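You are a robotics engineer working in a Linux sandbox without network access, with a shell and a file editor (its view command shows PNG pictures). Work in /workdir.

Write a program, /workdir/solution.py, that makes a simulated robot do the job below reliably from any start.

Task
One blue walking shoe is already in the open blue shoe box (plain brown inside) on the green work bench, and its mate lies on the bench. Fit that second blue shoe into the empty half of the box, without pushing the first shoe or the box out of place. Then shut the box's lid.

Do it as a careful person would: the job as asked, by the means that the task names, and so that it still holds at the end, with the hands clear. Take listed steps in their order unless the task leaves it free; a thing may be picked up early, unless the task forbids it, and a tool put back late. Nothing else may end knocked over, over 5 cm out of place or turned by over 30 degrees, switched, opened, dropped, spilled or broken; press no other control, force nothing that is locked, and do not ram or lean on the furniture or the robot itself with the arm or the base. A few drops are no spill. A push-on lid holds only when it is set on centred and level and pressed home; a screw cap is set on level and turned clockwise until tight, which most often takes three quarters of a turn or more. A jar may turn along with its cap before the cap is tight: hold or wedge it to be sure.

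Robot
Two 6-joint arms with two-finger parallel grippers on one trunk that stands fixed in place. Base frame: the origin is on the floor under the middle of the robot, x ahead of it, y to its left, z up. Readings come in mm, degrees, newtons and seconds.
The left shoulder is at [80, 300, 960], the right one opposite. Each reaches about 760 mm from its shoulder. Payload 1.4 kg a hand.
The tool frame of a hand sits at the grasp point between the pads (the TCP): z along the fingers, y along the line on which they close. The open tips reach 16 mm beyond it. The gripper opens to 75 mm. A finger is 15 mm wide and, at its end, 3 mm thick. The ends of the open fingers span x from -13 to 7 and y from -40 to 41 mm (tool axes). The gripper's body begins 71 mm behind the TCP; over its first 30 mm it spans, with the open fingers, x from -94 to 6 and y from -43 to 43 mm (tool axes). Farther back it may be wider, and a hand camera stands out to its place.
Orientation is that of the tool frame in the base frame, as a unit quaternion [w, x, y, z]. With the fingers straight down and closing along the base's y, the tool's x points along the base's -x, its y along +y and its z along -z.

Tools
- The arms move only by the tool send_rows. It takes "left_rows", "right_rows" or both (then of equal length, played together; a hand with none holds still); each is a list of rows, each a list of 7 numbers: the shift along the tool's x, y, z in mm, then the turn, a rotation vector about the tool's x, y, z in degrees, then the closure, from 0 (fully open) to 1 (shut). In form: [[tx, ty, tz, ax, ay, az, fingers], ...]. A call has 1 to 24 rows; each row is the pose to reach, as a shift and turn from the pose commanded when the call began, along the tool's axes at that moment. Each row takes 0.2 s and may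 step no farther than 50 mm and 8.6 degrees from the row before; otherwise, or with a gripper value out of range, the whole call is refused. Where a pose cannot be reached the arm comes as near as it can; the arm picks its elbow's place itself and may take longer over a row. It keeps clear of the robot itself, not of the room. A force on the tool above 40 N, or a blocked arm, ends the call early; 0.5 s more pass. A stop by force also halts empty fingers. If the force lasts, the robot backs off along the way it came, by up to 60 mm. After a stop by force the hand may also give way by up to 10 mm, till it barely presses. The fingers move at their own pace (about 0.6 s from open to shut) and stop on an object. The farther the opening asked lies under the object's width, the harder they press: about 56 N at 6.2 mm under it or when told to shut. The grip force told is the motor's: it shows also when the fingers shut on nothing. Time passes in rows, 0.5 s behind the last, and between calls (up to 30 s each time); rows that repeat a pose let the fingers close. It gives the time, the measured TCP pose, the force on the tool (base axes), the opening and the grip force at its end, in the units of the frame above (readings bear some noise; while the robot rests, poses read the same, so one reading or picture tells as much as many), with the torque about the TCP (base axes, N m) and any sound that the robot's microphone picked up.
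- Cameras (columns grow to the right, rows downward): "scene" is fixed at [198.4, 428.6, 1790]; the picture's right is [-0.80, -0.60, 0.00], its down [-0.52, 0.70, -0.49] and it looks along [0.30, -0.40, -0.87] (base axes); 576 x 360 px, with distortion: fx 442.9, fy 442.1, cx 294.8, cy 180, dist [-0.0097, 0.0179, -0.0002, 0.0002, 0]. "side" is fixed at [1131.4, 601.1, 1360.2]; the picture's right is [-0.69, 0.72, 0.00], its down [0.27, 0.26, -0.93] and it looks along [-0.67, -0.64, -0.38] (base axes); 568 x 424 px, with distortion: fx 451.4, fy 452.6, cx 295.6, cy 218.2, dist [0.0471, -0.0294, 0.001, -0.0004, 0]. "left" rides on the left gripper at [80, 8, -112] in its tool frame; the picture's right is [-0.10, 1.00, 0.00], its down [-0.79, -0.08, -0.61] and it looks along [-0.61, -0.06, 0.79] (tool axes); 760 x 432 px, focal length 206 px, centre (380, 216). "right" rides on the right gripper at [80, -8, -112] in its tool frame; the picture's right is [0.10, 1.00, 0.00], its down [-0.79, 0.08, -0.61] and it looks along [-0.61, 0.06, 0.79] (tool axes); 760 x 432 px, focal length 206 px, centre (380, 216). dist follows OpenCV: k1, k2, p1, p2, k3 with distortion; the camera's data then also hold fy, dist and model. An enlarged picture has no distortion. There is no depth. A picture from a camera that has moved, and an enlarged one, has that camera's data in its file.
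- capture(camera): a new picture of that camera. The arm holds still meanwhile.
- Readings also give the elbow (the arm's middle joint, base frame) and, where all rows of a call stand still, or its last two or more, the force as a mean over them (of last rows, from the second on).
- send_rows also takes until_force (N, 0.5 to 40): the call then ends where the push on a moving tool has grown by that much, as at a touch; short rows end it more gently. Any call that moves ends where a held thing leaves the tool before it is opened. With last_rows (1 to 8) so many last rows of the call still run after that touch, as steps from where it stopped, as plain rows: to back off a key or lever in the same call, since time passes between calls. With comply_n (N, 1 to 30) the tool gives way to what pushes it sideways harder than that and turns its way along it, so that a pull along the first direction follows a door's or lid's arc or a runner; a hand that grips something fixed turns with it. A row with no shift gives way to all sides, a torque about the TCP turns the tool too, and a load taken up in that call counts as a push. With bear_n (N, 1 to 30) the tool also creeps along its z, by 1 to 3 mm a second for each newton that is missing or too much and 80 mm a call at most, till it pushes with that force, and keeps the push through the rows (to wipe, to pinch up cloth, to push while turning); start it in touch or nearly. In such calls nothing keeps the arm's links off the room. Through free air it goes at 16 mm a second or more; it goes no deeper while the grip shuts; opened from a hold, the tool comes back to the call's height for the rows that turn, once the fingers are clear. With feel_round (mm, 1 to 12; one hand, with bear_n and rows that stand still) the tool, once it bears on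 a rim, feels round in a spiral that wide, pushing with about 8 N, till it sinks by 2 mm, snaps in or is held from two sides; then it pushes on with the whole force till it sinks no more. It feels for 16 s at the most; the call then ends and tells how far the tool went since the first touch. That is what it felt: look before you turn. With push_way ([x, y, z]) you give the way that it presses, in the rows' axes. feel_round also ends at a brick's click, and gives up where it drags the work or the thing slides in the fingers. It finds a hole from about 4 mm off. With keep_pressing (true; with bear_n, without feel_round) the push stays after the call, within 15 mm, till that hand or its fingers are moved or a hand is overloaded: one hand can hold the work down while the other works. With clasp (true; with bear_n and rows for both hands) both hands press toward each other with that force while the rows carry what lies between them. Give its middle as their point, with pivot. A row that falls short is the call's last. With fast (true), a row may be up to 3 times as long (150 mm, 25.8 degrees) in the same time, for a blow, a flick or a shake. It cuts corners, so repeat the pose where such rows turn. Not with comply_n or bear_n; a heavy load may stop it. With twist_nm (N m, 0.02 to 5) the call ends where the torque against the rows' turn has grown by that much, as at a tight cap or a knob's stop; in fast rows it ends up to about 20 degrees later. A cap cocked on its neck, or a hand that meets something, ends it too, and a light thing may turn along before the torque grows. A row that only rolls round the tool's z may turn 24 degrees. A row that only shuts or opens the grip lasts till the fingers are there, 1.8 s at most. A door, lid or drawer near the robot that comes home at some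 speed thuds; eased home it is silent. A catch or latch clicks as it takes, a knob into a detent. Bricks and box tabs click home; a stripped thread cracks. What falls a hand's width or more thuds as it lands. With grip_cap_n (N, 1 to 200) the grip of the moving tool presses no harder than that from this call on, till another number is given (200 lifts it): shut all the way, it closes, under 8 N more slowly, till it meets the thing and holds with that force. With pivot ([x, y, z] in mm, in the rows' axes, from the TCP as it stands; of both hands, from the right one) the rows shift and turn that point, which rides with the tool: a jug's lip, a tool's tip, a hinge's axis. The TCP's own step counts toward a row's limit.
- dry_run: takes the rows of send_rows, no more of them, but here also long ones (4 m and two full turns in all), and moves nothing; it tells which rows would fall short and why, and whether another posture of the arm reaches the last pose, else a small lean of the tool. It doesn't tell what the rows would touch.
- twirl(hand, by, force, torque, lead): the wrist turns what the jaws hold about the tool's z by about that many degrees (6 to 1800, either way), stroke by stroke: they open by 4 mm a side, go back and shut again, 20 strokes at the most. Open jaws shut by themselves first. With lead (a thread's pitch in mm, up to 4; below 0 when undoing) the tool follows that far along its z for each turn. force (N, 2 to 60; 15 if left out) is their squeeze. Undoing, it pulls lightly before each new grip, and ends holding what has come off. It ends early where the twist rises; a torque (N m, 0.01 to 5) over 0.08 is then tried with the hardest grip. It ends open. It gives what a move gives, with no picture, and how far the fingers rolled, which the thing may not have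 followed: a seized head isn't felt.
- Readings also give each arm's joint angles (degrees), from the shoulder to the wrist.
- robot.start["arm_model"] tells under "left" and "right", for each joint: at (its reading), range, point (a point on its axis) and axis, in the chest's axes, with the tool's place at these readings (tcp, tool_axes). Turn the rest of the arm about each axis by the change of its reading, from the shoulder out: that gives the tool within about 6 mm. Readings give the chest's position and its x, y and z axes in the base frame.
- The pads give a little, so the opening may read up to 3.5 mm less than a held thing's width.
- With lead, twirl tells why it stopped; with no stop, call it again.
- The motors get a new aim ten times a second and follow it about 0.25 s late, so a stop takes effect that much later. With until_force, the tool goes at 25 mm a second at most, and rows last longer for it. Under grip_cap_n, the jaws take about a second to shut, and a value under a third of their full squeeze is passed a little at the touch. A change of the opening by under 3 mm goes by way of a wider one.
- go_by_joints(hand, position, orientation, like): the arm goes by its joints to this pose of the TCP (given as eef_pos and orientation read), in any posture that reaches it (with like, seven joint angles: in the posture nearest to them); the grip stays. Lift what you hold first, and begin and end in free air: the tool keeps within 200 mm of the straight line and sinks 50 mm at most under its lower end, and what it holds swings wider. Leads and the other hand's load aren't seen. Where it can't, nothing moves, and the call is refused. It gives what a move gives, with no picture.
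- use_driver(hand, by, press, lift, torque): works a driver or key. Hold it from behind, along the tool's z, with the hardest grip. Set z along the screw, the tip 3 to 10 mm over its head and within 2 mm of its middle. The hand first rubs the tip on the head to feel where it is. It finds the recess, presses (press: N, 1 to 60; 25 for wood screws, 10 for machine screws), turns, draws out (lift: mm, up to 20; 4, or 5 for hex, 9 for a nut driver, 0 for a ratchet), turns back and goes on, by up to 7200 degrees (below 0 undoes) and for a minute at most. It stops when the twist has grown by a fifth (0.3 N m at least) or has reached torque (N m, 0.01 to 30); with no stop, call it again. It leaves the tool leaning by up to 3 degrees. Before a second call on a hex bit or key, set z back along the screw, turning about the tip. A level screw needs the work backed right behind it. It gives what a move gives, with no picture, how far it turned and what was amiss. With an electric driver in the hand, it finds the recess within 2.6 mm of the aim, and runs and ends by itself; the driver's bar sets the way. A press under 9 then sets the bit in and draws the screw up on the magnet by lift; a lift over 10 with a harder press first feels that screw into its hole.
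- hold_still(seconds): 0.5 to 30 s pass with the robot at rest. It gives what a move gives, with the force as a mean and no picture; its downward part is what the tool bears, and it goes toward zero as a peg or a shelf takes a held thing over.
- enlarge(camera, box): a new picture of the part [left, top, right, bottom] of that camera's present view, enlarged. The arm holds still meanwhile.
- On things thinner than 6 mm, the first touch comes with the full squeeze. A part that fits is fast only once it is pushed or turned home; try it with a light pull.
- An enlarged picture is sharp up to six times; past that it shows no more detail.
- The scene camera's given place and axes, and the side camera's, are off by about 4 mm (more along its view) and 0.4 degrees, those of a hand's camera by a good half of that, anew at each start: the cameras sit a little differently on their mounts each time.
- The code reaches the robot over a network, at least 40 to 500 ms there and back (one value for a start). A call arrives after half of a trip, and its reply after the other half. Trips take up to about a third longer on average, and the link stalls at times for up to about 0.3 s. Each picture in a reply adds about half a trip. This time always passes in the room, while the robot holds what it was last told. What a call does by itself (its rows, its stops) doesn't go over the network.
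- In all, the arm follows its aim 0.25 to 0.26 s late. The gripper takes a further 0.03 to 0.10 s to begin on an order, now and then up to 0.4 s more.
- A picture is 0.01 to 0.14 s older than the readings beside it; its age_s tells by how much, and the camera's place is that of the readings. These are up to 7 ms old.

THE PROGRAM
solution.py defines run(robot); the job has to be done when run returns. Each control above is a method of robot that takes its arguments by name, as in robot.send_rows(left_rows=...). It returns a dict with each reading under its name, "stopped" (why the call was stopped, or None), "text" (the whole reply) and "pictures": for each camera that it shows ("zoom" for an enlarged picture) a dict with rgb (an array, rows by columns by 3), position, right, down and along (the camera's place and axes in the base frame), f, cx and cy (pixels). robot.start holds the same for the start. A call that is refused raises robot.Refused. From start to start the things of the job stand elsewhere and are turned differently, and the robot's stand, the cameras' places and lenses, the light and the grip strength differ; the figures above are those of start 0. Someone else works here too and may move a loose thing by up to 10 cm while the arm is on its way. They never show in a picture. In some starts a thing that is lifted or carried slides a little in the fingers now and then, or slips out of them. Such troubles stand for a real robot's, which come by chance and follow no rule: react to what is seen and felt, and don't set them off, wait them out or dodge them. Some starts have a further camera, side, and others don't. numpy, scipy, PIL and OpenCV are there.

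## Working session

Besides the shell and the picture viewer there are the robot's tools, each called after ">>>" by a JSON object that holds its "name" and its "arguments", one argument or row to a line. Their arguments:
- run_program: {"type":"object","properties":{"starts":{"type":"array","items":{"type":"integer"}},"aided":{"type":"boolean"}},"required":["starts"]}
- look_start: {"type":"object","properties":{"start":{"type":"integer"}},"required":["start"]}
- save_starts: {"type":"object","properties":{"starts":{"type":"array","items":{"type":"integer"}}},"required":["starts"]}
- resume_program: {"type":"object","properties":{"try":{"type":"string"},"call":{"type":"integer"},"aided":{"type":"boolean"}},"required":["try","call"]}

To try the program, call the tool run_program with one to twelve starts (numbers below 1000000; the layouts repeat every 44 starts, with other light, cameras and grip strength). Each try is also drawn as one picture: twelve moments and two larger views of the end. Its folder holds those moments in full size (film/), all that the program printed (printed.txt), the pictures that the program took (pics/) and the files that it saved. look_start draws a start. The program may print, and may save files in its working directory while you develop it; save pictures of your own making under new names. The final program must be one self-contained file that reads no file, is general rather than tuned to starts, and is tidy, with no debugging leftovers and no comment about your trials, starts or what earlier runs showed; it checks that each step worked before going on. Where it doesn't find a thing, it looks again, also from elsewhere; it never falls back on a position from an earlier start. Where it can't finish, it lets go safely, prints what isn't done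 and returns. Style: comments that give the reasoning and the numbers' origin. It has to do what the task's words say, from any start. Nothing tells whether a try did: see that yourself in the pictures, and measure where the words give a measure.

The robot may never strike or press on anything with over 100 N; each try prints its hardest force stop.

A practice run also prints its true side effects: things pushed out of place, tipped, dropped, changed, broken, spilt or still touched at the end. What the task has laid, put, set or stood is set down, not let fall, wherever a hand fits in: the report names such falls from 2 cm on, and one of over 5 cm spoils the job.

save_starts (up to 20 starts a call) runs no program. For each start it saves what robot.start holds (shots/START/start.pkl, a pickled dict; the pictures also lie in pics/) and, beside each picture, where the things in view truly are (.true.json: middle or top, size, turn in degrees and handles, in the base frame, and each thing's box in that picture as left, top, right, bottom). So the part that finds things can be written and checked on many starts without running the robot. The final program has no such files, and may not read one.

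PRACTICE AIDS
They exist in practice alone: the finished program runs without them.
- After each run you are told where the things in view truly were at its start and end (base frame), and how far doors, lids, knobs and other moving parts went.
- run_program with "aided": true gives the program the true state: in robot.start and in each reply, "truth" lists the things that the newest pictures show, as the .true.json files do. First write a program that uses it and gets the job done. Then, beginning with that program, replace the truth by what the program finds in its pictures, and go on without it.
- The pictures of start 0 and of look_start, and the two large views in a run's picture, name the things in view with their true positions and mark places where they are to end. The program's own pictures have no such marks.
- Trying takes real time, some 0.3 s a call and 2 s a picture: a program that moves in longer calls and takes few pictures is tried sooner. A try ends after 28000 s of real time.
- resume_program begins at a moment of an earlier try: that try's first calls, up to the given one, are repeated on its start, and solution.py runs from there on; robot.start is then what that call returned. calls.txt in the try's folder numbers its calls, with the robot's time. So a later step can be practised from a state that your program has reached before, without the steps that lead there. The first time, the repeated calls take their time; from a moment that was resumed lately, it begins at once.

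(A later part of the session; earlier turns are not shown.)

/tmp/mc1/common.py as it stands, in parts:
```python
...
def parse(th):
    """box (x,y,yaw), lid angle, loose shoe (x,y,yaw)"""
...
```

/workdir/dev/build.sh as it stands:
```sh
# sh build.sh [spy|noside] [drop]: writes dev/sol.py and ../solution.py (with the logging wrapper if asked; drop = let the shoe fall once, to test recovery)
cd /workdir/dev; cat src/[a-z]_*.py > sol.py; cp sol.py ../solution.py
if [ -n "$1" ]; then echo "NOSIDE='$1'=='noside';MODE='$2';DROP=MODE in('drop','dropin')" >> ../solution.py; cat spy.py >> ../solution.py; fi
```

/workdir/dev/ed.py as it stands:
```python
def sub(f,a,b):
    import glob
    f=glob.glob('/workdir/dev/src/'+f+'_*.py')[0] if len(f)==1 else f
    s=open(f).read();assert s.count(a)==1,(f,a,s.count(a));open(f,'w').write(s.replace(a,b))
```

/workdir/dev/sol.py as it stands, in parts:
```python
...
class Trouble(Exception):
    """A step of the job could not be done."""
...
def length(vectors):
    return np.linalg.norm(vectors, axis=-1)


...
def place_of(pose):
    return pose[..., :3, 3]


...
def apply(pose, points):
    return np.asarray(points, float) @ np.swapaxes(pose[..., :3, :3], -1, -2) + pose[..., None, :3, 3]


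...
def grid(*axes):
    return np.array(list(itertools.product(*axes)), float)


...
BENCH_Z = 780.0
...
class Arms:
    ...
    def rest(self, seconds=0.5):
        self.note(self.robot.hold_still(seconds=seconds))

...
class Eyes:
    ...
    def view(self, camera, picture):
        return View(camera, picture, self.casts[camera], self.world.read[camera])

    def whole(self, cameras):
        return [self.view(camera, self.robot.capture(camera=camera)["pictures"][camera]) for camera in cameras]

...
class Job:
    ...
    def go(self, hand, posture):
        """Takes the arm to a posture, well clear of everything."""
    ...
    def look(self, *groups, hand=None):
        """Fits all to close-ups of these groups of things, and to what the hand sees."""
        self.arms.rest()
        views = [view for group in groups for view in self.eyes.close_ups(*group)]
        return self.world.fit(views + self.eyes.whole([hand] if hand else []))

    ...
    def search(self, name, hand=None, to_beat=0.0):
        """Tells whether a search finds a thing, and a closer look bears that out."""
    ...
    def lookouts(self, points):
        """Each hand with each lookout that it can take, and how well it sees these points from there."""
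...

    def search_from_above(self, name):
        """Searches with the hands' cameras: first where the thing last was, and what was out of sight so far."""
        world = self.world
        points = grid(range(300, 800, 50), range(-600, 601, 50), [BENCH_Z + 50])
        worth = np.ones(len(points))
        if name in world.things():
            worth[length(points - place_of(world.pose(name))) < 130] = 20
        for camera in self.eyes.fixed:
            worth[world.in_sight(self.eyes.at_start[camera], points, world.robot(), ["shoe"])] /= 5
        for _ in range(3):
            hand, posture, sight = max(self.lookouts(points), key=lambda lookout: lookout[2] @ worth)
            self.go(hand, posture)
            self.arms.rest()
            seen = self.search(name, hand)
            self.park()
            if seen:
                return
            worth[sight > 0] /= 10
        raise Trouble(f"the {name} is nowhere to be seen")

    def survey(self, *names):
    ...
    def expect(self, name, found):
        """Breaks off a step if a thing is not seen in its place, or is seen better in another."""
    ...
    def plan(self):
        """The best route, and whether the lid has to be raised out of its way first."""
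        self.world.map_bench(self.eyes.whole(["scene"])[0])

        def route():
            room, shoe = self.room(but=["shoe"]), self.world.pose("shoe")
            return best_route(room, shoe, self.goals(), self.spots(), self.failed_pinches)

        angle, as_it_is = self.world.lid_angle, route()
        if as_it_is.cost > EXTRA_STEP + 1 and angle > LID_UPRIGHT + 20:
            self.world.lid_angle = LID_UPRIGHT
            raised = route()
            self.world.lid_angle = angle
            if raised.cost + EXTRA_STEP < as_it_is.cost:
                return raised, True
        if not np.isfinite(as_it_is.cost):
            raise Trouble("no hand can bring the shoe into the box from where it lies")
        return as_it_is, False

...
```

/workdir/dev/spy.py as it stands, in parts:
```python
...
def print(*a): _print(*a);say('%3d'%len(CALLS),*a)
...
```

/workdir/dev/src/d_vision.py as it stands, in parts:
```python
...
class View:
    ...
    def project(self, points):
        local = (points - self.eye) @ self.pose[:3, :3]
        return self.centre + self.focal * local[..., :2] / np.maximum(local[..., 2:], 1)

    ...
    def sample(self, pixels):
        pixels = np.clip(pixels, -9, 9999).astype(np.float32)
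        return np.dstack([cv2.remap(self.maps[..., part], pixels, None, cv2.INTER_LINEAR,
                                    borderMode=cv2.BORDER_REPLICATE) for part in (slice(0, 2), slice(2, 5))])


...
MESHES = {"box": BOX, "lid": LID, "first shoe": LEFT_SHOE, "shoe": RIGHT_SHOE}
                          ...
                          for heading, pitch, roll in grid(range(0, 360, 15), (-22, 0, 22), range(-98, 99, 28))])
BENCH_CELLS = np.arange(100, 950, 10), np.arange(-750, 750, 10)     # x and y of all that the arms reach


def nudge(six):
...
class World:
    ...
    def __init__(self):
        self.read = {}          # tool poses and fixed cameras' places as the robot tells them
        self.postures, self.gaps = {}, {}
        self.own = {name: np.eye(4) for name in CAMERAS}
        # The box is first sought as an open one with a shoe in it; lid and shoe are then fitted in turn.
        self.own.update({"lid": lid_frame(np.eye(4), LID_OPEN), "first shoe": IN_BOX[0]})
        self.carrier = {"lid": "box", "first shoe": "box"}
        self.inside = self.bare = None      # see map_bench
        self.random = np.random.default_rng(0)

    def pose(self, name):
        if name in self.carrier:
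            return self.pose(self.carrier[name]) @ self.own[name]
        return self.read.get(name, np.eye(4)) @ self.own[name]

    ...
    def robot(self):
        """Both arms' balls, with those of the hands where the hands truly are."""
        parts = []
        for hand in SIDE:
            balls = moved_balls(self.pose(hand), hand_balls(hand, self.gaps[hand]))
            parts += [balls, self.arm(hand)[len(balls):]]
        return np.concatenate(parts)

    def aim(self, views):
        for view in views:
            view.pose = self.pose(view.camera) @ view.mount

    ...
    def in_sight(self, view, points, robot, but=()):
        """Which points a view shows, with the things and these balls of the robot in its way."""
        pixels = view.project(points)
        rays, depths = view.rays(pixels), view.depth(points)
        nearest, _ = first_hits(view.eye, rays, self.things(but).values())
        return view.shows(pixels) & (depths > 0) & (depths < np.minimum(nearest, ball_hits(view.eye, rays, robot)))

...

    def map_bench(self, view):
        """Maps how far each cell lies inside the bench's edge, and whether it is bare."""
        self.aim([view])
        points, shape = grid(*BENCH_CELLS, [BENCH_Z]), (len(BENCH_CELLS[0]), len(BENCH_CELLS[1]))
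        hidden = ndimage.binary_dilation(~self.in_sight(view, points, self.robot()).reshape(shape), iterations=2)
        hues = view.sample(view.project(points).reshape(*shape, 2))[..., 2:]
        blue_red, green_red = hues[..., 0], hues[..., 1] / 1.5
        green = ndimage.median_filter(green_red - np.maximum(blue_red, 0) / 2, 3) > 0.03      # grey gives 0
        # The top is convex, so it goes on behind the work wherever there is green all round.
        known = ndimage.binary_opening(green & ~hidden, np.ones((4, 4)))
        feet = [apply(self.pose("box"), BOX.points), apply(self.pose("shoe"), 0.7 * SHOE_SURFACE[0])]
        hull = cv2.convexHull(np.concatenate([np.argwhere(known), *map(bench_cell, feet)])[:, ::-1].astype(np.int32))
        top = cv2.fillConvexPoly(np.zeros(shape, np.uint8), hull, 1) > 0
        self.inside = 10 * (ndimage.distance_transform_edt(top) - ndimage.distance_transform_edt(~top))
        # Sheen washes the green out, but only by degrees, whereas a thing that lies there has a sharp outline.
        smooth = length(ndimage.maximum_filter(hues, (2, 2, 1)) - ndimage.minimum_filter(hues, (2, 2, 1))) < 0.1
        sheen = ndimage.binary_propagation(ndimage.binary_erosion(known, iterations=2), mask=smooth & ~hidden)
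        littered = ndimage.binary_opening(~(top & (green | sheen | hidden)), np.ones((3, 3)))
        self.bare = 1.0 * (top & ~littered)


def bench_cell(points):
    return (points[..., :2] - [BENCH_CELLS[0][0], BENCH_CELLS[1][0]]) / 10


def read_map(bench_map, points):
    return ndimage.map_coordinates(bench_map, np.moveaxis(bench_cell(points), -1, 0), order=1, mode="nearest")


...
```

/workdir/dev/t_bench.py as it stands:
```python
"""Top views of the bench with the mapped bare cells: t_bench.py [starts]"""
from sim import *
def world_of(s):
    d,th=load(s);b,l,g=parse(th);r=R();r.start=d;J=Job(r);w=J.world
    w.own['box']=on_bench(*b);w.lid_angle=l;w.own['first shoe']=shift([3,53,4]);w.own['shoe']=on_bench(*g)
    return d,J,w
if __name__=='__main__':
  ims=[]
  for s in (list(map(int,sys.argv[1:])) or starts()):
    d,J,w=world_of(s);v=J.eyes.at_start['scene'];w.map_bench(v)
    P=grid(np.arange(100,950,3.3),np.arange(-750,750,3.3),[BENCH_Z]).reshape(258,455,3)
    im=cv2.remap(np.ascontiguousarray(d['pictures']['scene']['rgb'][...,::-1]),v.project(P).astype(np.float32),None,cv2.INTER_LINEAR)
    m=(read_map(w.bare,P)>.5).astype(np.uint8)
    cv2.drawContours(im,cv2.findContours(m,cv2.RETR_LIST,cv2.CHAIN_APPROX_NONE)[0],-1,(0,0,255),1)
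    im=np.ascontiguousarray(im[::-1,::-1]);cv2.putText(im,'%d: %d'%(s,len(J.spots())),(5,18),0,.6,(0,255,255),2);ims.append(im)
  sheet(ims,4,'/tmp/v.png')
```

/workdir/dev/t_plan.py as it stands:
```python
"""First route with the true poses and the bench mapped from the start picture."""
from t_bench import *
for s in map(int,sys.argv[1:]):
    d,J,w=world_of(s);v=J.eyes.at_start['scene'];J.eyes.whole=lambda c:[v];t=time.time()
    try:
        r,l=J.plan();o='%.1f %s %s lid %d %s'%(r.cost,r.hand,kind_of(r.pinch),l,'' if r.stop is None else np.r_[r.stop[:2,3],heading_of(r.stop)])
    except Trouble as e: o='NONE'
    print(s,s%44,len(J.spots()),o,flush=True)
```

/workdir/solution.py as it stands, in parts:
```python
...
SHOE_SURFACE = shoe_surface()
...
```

View /tmp/v.png

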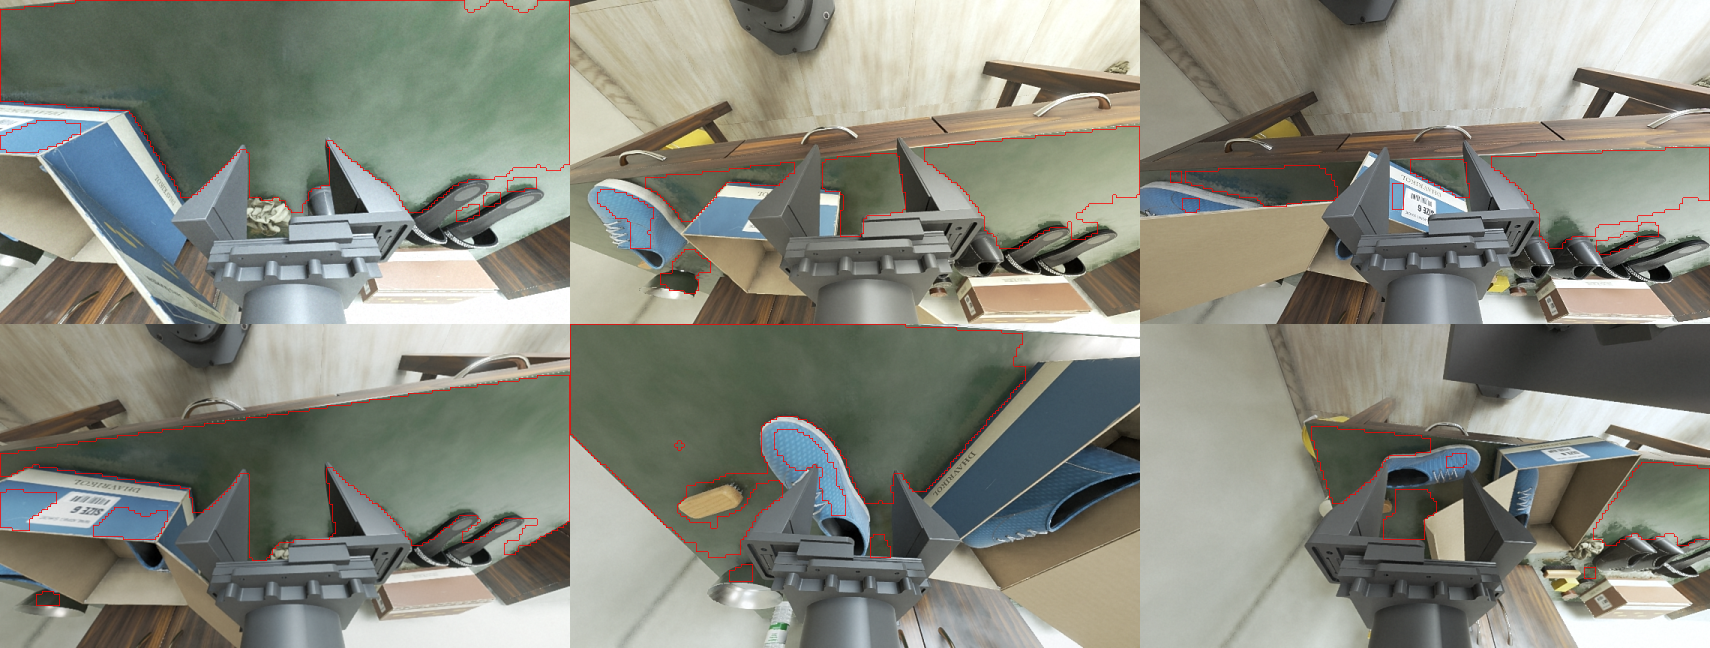

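```bash
cd /workdir/dev; export OMP_NUM_THREADS=1 OPENBLAS_NUM_THREADS=1; python - <<'E'
from ed import sub
import re
p='src/d_vision.py';t=open(p).read()
a=t.index('    def map_bench(self, view):');b=t.index('def bench_cell(points):')
t=t[:a]+'''    def map_bench(self, view):
        """Maps how far each cell lies inside the bench's edge, and whether it is bare, by each camera's last view."""
        self.aim([view])
        shape = tuple(map(len, BENCH_CELLS))
        seen = ndimage.binary_erosion(self.in_sight(view, BENCH_POINTS, self.robot()).reshape(shape), iterations=2)
        hues = view.sample(view.project(BENCH_POINTS).reshape(*shape, 2))[..., 2:]
        blue_red, green_red = hues[..., 0], hues[..., 1] / 1.5
        green = seen & (ndimage.median_filter(green_red - np.maximum(blue_red, 0) / 2, 3) > 0.03)   # grey gives 0
        solid = ndimage.binary_opening(green, np.ones((4, 4)))
        # Sheen washes the green out, but only by degrees, whereas a thing that lies there has a sharp outline.
        smooth = length(ndimage.maximum_filter(hues, (2, 2, 1)) - ndimage.minimum_filter(hues, (2, 2, 1))) < 0.1
        plain = green | ndimage.binary_propagation(ndimage.binary_erosion(solid, iterations=2), mask=seen & smooth)
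        self.sightings[view.camera] = seen, solid, plain
        seen, solid, plain = np.any(list(self.sightings.values()), 0)
        # The top is convex, so it goes on behind the work wherever there is green all round.  It also
        # lies under the middles of box and shoe, though their ends may jut out.
        feet = [apply(self.pose(name), 0.7 * MESHES[name].points) for name in ("box", "shoe")]
        hull = cv2.convexHull(np.concatenate([np.argwhere(solid), *map(bench_cell, feet)])[:, ::-1].astype(np.int32))
        top = cv2.fillConvexPoly(np.zeros(shape, np.uint8), hull, 1) > 0
        self.inside = 10 * (ndimage.distance_transform_edt(top) - ndimage.distance_transform_edt(~top))
        # Specks under 30 mm are stains or grain.
        self.bare = 1.0 * (top & ~ndimage.binary_opening(~top | seen & ~plain, np.ones((3, 3))))


'''+t[b:]
open(p,'w').write(t)
sub('d','''        self.inside = self.bare = None      # see map_bench
''','''        self.sightings, self.inside, self.bare = {}, None, None     # see map_bench
''')
sub('d','''that the arms reach
''','''that the arms reach
BENCH_POINTS = grid(*BENCH_CELLS, [BENCH_Z])
''')
sub('g','''    def search_from_above(self, name):''','''    def take_lookout(self, points, worth):
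        """Takes a hand to where its camera sees these points best.  Gives the hand, and which of them it sees."""
        hand, posture, sight = max(self.lookouts(points), key=lambda lookout: lookout[2] @ worth)
        self.go(hand, posture)
        self.arms.rest()
        return hand, sight > 0

    def search_from_above(self, name):''')
sub('g','''            hand, posture, sight = max(self.lookouts(points), key=lambda lookout: lookout[2] @ worth)
            self.go(hand, posture)
            self.arms.rest()
            seen = self.search(name, hand)''','''            hand, covered = self.take_lookout(points, worth)
            seen = self.search(name, hand)''')
sub('g','''            worth[sight > 0] /= 10
        raise Trouble(f"the {name} is nowhere to be seen")
''','''            worth[covered] /= 10
        raise Trouble(f"the {name} is nowhere to be seen")

    def map_from_above(self):
        """Has a hand look at what does not seem bare near the shoe: from there, any glare lies elsewhere."""
        world, points = self.world, BENCH_POINTS[::23]
        nearness = np.exp(-length(points - place_of(world.pose("shoe"))) / 200)
        doubt = (read_map(world.inside, points) > -50) * (1.2 - read_map(world.bare, points))
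        hand, _ = self.take_lookout(points, nearness * doubt)
        self.expect("shoe", self.look(["box", "shoe"], hand=hand))
        world.map_bench(self.eyes.whole([hand])[0])
''')
sub('g','''        if not np.isfinite(as_it_is.cost):
            raise''','''        if not np.isfinite(as_it_is.cost):
            self.map_from_above()
            raise''')
E
sh build.sh; (python t_plan.py 88 0 4400 220 264 308 352 396 32 33 34 35 36 37 > /tmp/a.txt &  python t_plan.py 440 484 528 572 616 660 704 38 39 40 41 42 43 > /tmp/b.txt; wait); cat /tmp/a.txt /tmp/b.txt
```

```text
88 0 77 4.3 right [1,180,43,-62,7.0] lid 1 [ 555. -140.  -80.]
0 0 214 2.6 right [1,180,43,-50,7.0] lid 1 [ 530. -140.  -80.]
4400 0 230 4.3 right [1,180,43,-62,7.0] lid 1 [ 555. -140.  -80.]
220 0 233 4.3 right [1,180,43,-62,7.0] lid 1 [ 555. -140.  -80.]
440 0 299 2.6 right [1,180,43,-50,7.0] lid 1 [ 530. -140.  -80.]
484 0 299 2.6 right [1,180,43,-50,7.0] lid 1 [ 530. -140.  -80.]
528 0 299 2.6 right [1,180,43,-50,7.0] lid 1 [ 530. -140.  -80.]
572 0 88 4.9 right [-1,180,35,-60,7.0] lid 1 [ 530. -260.   80.]
616 0 265 3.9 right [1,180,15,-58,22] lid 1 [ 555. -200.  -60.]
660 0 139 4.3 right [1,180,43,-62,7.0] lid 1 [ 555. -140.  -80.]
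704 0 217 2.6 right [1,180,43,-50,7.0] lid 1 [ 530. -140.  -80.]
38 38 425 2.4 right [-1,180,15,-58,7.0] lid 1 [ 455. -230.   80.]
39 39 209 2.3 right [1,180,15,-38,7.0] lid 1 [ 405. -230.  -60.]
40 40 767 0.5 right [1,0,25,-72,7.0] lid 0 
41 41 597 3.1 right [1,180,15,-38,7.0] lid 0 [ 430. -380.   60.]
42 42 158 0.8 right [-1,180,43,-50,7.0] lid 0 
43 43 684 1.0 right [1,180,43,-50,7.0] lid 0 Traceback (most recent call last):
  File "/workdir/dev/t_plan.py", line 6, in <module>
    r,l=J.plan();o='%.1f %s %s lid %d %s'%(r.cost,r.hand,kind_of(r.pinch),l,'' if r.stop is None else np.r_[r.stop[:2,3],heading_of(r.stop)])
        ~~~~~~^^
  File "/workdir/dev/sol.py", line 1521, in plan
    self.map_from_above()
    ~~~~~~~~~~~~~~~~~~~^^
  File "/workdir/dev/sol.py", line 1452, in map_from_above
    hand, _ = self.take_lookout(points, nearness * doubt)
              ~~~~~~~~~~~~~~~~~^^^^^^^^^^^^^^^^^^^^^^^^^^
  File "/workdir/dev/sol.py", line 1425, in take_lookout
    self.go(hand, posture)
    ~~~~~~~^^^^^^^^^^^^^^^
  File "/workdir/dev/sol.py", line 1364, in go
    self.arms.follow(hand, way, STEADY if loaded else BRISK)
    ~~~~~~~~~~~~~~~~^^^^^^^^^^^^^^^^^^^^^^^^^^^^^^^^^^^^^^^^
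  File "/workdir/dev/sol.py", line 1241, in follow
    self.send(hand, spaced(fine, np.maximum(length(place_of(steps)), 5.5 * length(turn_of(steps))), pace)[1:])
    ~~~~~~~~~^^^^^^^^^^^^^^^^^^^^^^^^^^^^^^^^^^^^^^^^^^^^^^^^^^^^^^^^^^^^^^^^^^^^^^^^^^^^^^^^^^^^^^^^^^^^^^^^^
  File "/workdir/dev/sol.py", line 1219, in send
    reply = self.robot.send_rows(**self.rows(hand, part))
            ^^^^^^^^^^^^^^^^^^^^
AttributeError: 'R' object has no attribute 'send_rows'
```

```bash
cd /workdir/dev; export OMP_NUM_THREADS=1 OPENBLAS_NUM_THREADS=1; python - <<'E'
from ed import sub
sub('g','''        # Toe and heel may jut out over what is not seen, such as the bench's edge.
        spots = spots[read_map(self.world.bare, apply(spots, SHOE_SURFACE[1] * [0.85, 1, 1])).min(1) > 0.5]''','''        # The map errs on the safe side, so the sole's rim may jut out over its edge.
        spots = spots[read_map(self.world.bare, apply(spots, 0.85 * SHOE_SURFACE[1])).min(1) > 0.5]''')
E
sed -i 's/J.eyes.whole=lambda c:\[v\];/J.eyes.whole=lambda c:[v];J.map_from_above=lambda:0;/' t_plan.py
sh build.sh; (python t_plan.py 88 0 4400 220 264 308 352 396 > /tmp/a.txt &  python t_plan.py 440 484 528 572 616 660 704  > /tmp/b.txt; wait); cat /tmp/a.txt /tmp/b.txt; sh build.sh spy
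```

```text
88 0 91 4.3 right [1,180,43,-62,7.0] lid 1 [ 555. -140.  -80.]
0 0 218 2.6 right [1,180,43,-50,7.0] lid 1 [ 530. -140.  -80.]
4400 0 245 2.6 right [1,180,43,-50,7.0] lid 1 [ 530. -140.  -80.]
220 0 248 2.6 right [1,180,43,-50,7.0] lid 1 [ 530. -140.  -80.]
264 0 81 NONE
308 0 120 4.3 right [1,180,43,-62,7.0] lid 1 [ 555. -140.  -80.]
352 0 299 2.6 right [1,180,43,-50,7.0] lid 1 [ 530. -140.  -80.]
396 0 125 4.3 right [1,180,43,-62,7.0] lid 1 [ 555. -140.  -80.]
440 0 299 2.6 right [1,180,43,-50,7.0] lid 1 [ 530. -140.  -80.]
484 0 301 2.6 right [1,180,43,-50,7.0] lid 1 [ 530. -140.  -80.]
528 0 299 2.6 right [1,180,43,-50,7.0] lid 1 [ 530. -140.  -80.]
572 0 105 2.6 right [1,180,43,-50,7.0] lid 1 [ 530. -140.  -80.]
616 0 270 2.6 right [1,180,43,-50,7.0] lid 1 [ 530. -140.  -80.]
660 0 149 3.3 right [1,180,43,-50,7.0] lid 1 [ 530. -110.  -80.]
704 0 221 2.6 right [1,180,43,-50,7.0] lid 1 [ 530. -140.  -80.]
```

>>> {"name": "run_program", "arguments": {
  "starts": [88,264,572,660],
  "aided": true
}}

```text
start 88: the program ran to its end; ended at 417 s after 187 calls; force stops 0; side effects: none; picture: runs/027_start88/film.png
truly, at the start (base frame, mm): walking shoe middle [576.0, -236.0, 819.0], turned -118.0 degrees; blue shoe box top [645.0, 181.0, 783.0], turned 142.0 degrees; blue shoe box lid middle [514.0, 14.0, 948.0], turned to 150.0 degrees (shut 0.0, open 150.0); walking shoe middle [610.0, 141.0, 823.0], turned 142.0 degrees; blue shoe box middle [645.0, 181.0, 833.0], turned 142.0 degrees; middle bench drawer middle [656.0, 320.0, 662.0], slid to 0.0 (shut 0.0, open 330.0); right bench drawer middle [656.0, -187.0, 662.0], slid to 0.0 (shut 0.0, open 330.0); sole brush middle [754.0, -380.0, 797.0], turned -70.0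 degrees
truly, at the end (base frame, mm): blue shoe box lid middle [649.0, 186.0, 887.0], turned to -0.0 degrees (shut 0.0, open 150.0)
truly, parts that move: blue shoe box lid turns from 0 (shut) to 150 (open) degrees: 150 at the start, -0 to 150 on the way, -0 at the end; middle bench drawer slides from 0 (shut) to 330 (open) mm: 0 at the start, 0 to 0 on the way, 0 at the end; right bench drawer slides from 0 (shut) to 330 (open) mm: 0 at the start, 0 to 0 on the way, 0 at the end; right small cupboard door turns from 0 (shut) to 112 (open) degrees: 0 at the start, 0 to 0 on the way, 0 at the end; left small cupboard door turns from 0 (shut) to 112 (open) degrees: 0 at the start, 0 to 0 on the way, 0 at the end
Done: both shoes are in the box, and its lid is shut.

start 264: the program ran to its end; ended at 316 s after 194 calls; force stops 0; side effects: none; picture: runs/027_start264/film.png
truly, at the start (base frame, mm): walking shoe middle [576.0, -236.0, 819.0], turned -118.0 degrees; blue shoe box top [645.0, 181.0, 783.0], turned 142.0 degrees; blue shoe box lid middle [514.0, 14.0, 948.0], turned to 150.0 degrees (shut 0.0, open 150.0); walking shoe middle [610.0, 141.0, 823.0], turned 142.0 degrees; blue shoe box middle [645.0, 181.0, 833.0], turned 142.0 degrees; middle bench drawer middle [656.0, 320.0, 662.0], slid to 0.0 (shut 0.0, open 330.0); right bench drawer middle [656.0, -187.0, 662.0], slid to 0.0 (shut 0.0, open 330.0); sole brush middle [754.0, -380.0, 797.0], turned -70.0 degrees
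truly, at the end (base frame, mm): blue shoe box lid middle [649.0, 186.0, 887.0], turned to -0.0 degrees (shut 0.0, open 150.0)
truly, parts that move: blue shoe box lid turns from 0 (shut) to 150 (open) degrees: 150 at the start, -0 to 150 on the way, -0 at the end; middle bench drawer slides from 0 (shut) to 330 (open) mm: 0 at the start, 0 to 0 on the way, 0 at the end; right bench drawer slides from 0 (shut) to 330 (open) mm: 0 at the start, 0 to 0 on the way, 0 at the end; right small cupboard door turns from 0 (shut) to 112 (open) degrees: 0 at the start, 0 to 0 on the way, 0 at the end; left small cupboard door turns from 0 (shut) to 112 (open) degrees: 0 at the start, 0 to 0 on the way, 0 at the end
Looking again: no hand can bring the shoe into the box from where it lies.
Done: both shoes are in the box, and its lid is shut.

start 572: the program ran to its end; ended at 376 s after 249 calls; force stops 0; side effects: none; picture: runs/027_start572/film.png
truly, at the start (base frame, mm): walking shoe middle [576.0, -236.0, 819.0], turned -118.0 degrees; blue shoe box top [645.0, 181.0, 783.0], turned 142.0 degrees; blue shoe box lid middle [514.0, 14.0, 948.0], turned to 150.0 degrees (shut 0.0, open 150.0); walking shoe middle [610.0, 141.0, 823.0], turned 142.0 degrees; blue shoe box middle [645.0, 181.0, 833.0], turned 142.0 degrees; middle bench drawer middle [656.0, 320.0, 662.0], slid to 0.0 (shut 0.0, open 330.0); right bench drawer middle [656.0, -187.0, 662.0], slid to 0.0 (shut 0.0, open 330.0); sole brush middle [754.0, -380.0, 797.0], turned -70.0 degrees
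truly, at the end (base frame, mm): walking shoe middle [668.0, 226.0, 823.0], turned -37.0 degrees; blue shoe box lid middle [649.0, 186.0, 887.0], turned to -0.0 degrees (shut 0.0, open 150.0)
truly, parts that move: blue shoe box lid turns from 0 (shut) to 150 (open) degrees: 150 at the start, -0 to 150 on the way, -0 at the end; middle bench drawer slides from 0 (shut) to 330 (open) mm: 0 at the start, 0 to 0 on the way, 0 at the end; right bench drawer slides from 0 (shut) to 330 (open) mm: 0 at the start, 0 to 0 on the way, 0 at the end; right small cupboard door turns from 0 (shut) to 112 (open) degrees: 0 at the start, 0 to 0 on the way, 0 at the end; left small cupboard door turns from 0 (shut) to 112 (open) degrees: 0 at the start, 0 to 0 on the way, 0 at the end
Looking again: the shoe is no longer where it was.
Done: both shoes are in the box, and its lid is shut.

start 660: the program ran to its end; ended at 292 s after 168 calls; force stops 0; side effects: none; picture: runs/027_start660/film.png
truly, at the start (base frame, mm): walking shoe middle [576.0, -236.0, 819.0], turned -118.0 degrees; blue shoe box top [645.0, 181.0, 783.0], turned 142.0 degrees; blue shoe box lid middle [514.0, 14.0, 948.0], turned to 150.0 degrees (shut 0.0, open 150.0); walking shoe middle [610.0, 141.0, 823.0], turned 142.0 degrees; blue shoe box middle [645.0, 181.0, 833.0], turned 142.0 degrees; middle bench drawer middle [656.0, 320.0, 662.0], slid to 0.0 (shut 0.0, open 330.0); right bench drawer middle [656.0, -187.0, 662.0], slid to 0.0 (shut 0.0, open 330.0); sole brush middle [754.0, -380.0, 797.0], turned -70.0 degrees
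truly, at the end (base frame, mm): blue shoe box lid middle [649.0, 186.0, 887.0], turned to -0.0 degrees (shut 0.0, open 150.0)
truly, parts that move: blue shoe box lid turns from 0 (shut) to 150 (open) degrees: 150 at the start, -0 to 150 on the way, -0 at the end; middle bench drawer slides from 0 (shut) to 330 (open) mm: 0 at the start, 0 to 0 on the way, 0 at the end; right bench drawer slides from 0 (shut) to 330 (open) mm: 0 at the start, 0 to 0 on the way, 0 at the end; right small cupboard door turns from 0 (shut) to 112 (open) degrees: 0 at the start, 0 to 0 on the way, 0 at the end; left small cupboard door turns from 0 (shut) to 112 (open) degrees: 0 at the start, 0 to 0 on the way, 0 at the end
Done: both shoes are in the box, and its lid is shut.
```

```bash
cd /workdir/runs; for s in 88 264 572 660; do echo == $s; grep -v ' look ' 027_start$s/dbg.txt | cut -c1-160; done; grep ' look ' 027_start264/dbg.txt | cut -c1-200 | head -12
```

```text
== 88
route inf left [1,0,0,-78,7.0] None 105
route 4.2 right [1,180,43,-62,7.0] (array([ 555., -140.]), -80) 151
route 3.2 right [1,180,43,-50,7.0] (array([ 530., -110.]), -80) 180
route 1.2 left [-1,0,35,-72,7.0] None 98
# 172 ['heard: thud']
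187 Done: both shoes are in the box, and its lid is shut.
cpu 165 calls 187
== 264
route inf left [1,0,0,-78,7.0] None 90
route inf left [1,0,0,-78,7.0] None 90
 27 Looking again: no hand can bring the shoe into the box from where it lies.
route 10.3 right [1,180,43,-50,22] (array([ 530., -320.]), -80) 215
route 2.7 right [1,180,43,-62,7.0] (array([ 530., -140.]), -80) 246
route 2.7 right [1,180,43,-62,7.0] (array([ 530., -140.]), -80) 248
route 1.0 left [-1,0,45,-66,7.0] None 201
# 179 ['heard: thud']
194 Done: both shoes are in the box, and its lid is shut.
cpu 111 calls 194
== 572
route inf left [1,0,0,-78,7.0] None 110
route 2.5 right [1,180,43,-50,7.0] (array([ 530., -140.]), -80) 111
route 3.2 right [1,180,43,-50,7.0] (array([ 530., -110.]), -80) 234
route 1.3 left [-1,0,45,-66,7.0] None 107
106 Looking again: the shoe is no longer where it was.
route 3.4 right [1,180,35,-60,22] (array([ 530., -140.]), -80) 219
route 0.8 left [-1,0,45,-66,7.0] None 97
# 234 ['heard: thud']
249 Done: both shoes are in the box, and its lid is shut.
cpu 133 calls 249
== 660
route 17.5 right [-1,180,25,-38,-25] (array([ 530., -200.]), 100) 205
route 2.7 right [1,180,43,-50,7.0] (array([ 530., -140.]), -80) 267
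route 2.5 right [1,180,43,-62,7.0] (array([ 530., -140.]), -80) 268
route 0.8 left [-1,0,45,-66,7.0] None 321
# 153 ['heard: thud']
168 Done: both shoes are in the box, and its lid is shut.
cpu 100 calls 168
  5 look box[-6.2  8.7 -0.3] lid+2 sc.bo=0.57/294 si.bo=0.84/385
 10 look box[-3.6  6.6  0.2] lid+1 shoe[ 1.7  0.  -0.  -0.1  0. ] sc.sh=0.78/286 si.sh=0.74/328
 19 look sc.bo=0.52/570 sc.sh=0.77/328 si.bo=0.82/663 si.sh=0.72/343
 26 look sc.bo=0.63/284 sc.sh=0.78/113 si.bo=0.76/216 si.sh=0.79/165 ri.bo=0.77/106 ri.sh=0.75/97
 35 look sc.bo=0.52/570 sc.sh=0.77/326 si.bo=0.83/666 si.sh=0.72/344
 43 look box[-3.4  5.5  0.1] lid+1 shoe[ 0.3  2.4 -0.   0.   0. ] sc.bo=0.69/220 sc.sh=0.79/89 si.bo=0.82/275 si.sh=0.90/82 le.bo=0.57/59 le.sh=0.62/90
 52 look box[-7.9 13.1 -0.3] lid+1 shoe[-0.3  1.1 -0.   0.5  0. ] sc.bo=0.69/216 sc.sh=0.78/84 si.bo=0.82/252 si.sh=0.97/61
 60 look sc.bo=0.52/573 sc.sh=0.77/326 si.bo=0.82/685 si.sh=0.71/344
 67 look box[-2.6 12.6  0.1] lid+1 shoe[-5.6  7.2  0.   0.1  0. ] sc.sh=0.78/246 si.sh=0.75/330 ri.bo=0.76/102 ri.sh=0.88/90
 73 look box[-1.  11.  -0.3] lid+1 shoe[-6.5  5.6  0.   0.6  0. ] sc.sh=0.77/208 si.sh=0.74/305 ri.bo=0.71/102 ri.sh=0.84/118
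 82 look box[-1.2  5.5 -0.5] lid+0 shoe[-4.8 -0.4  2.8  0.2 -0.3] sc.sh=0.66/160 si.bo=0.58/14 si.sh=0.69/243 ri.bo=0.09/12 ri.sh=0.60/43
 87 look box[ 2.   3.1 -0. ] lid+1 shoe[1.4 2.2 4.5 0.9 1.8] sc.sh=0.61/161 si.bo=0.78/68 si.sh=0.49/136 ri.bo=0.68/141 ri.sh=0.62/54
```

View /workdir/runs/027_start264/film.png

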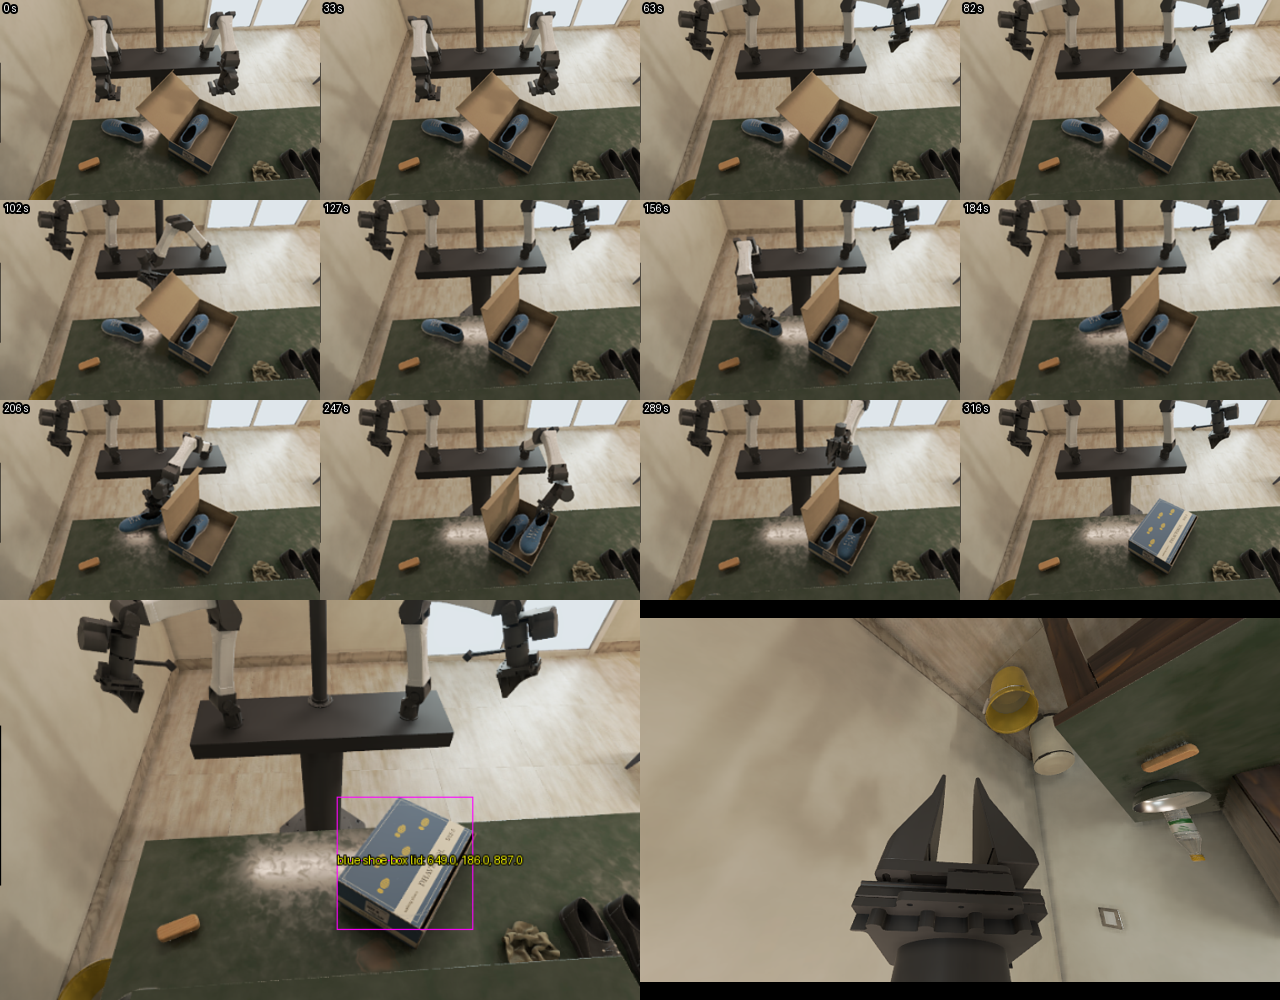

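```bash
cd /workdir/dev; export OMP_NUM_THREADS=1 OPENBLAS_NUM_THREADS=1; sh build.sh; awk 'length>120{print FILENAME":"FNR": "length}' sol.py; python -m pyflakes sol.py 2>&1 | head; python - <<'E'
import ast,re
t=open('sol.py').read()
names=set()
for n in ast.walk(ast.parse(t)):
    if isinstance(n,(ast.FunctionDef,ast.ClassDef)): names.add(n.name)
    if isinstance(n,ast.Name) and isinstance(n.ctx,ast.Store): names.add(n.id)
    if isinstance(n,ast.Attribute) and isinstance(n.ctx,ast.Store): names.add(n.attr)
print([n for n in names if len(re.findall(r'\b'+n+r'\b',t))<2])
E
cp sol.py cand_027.py; sh build.sh noside
```

```text
python3.13: No module named pyflakes
[]
```

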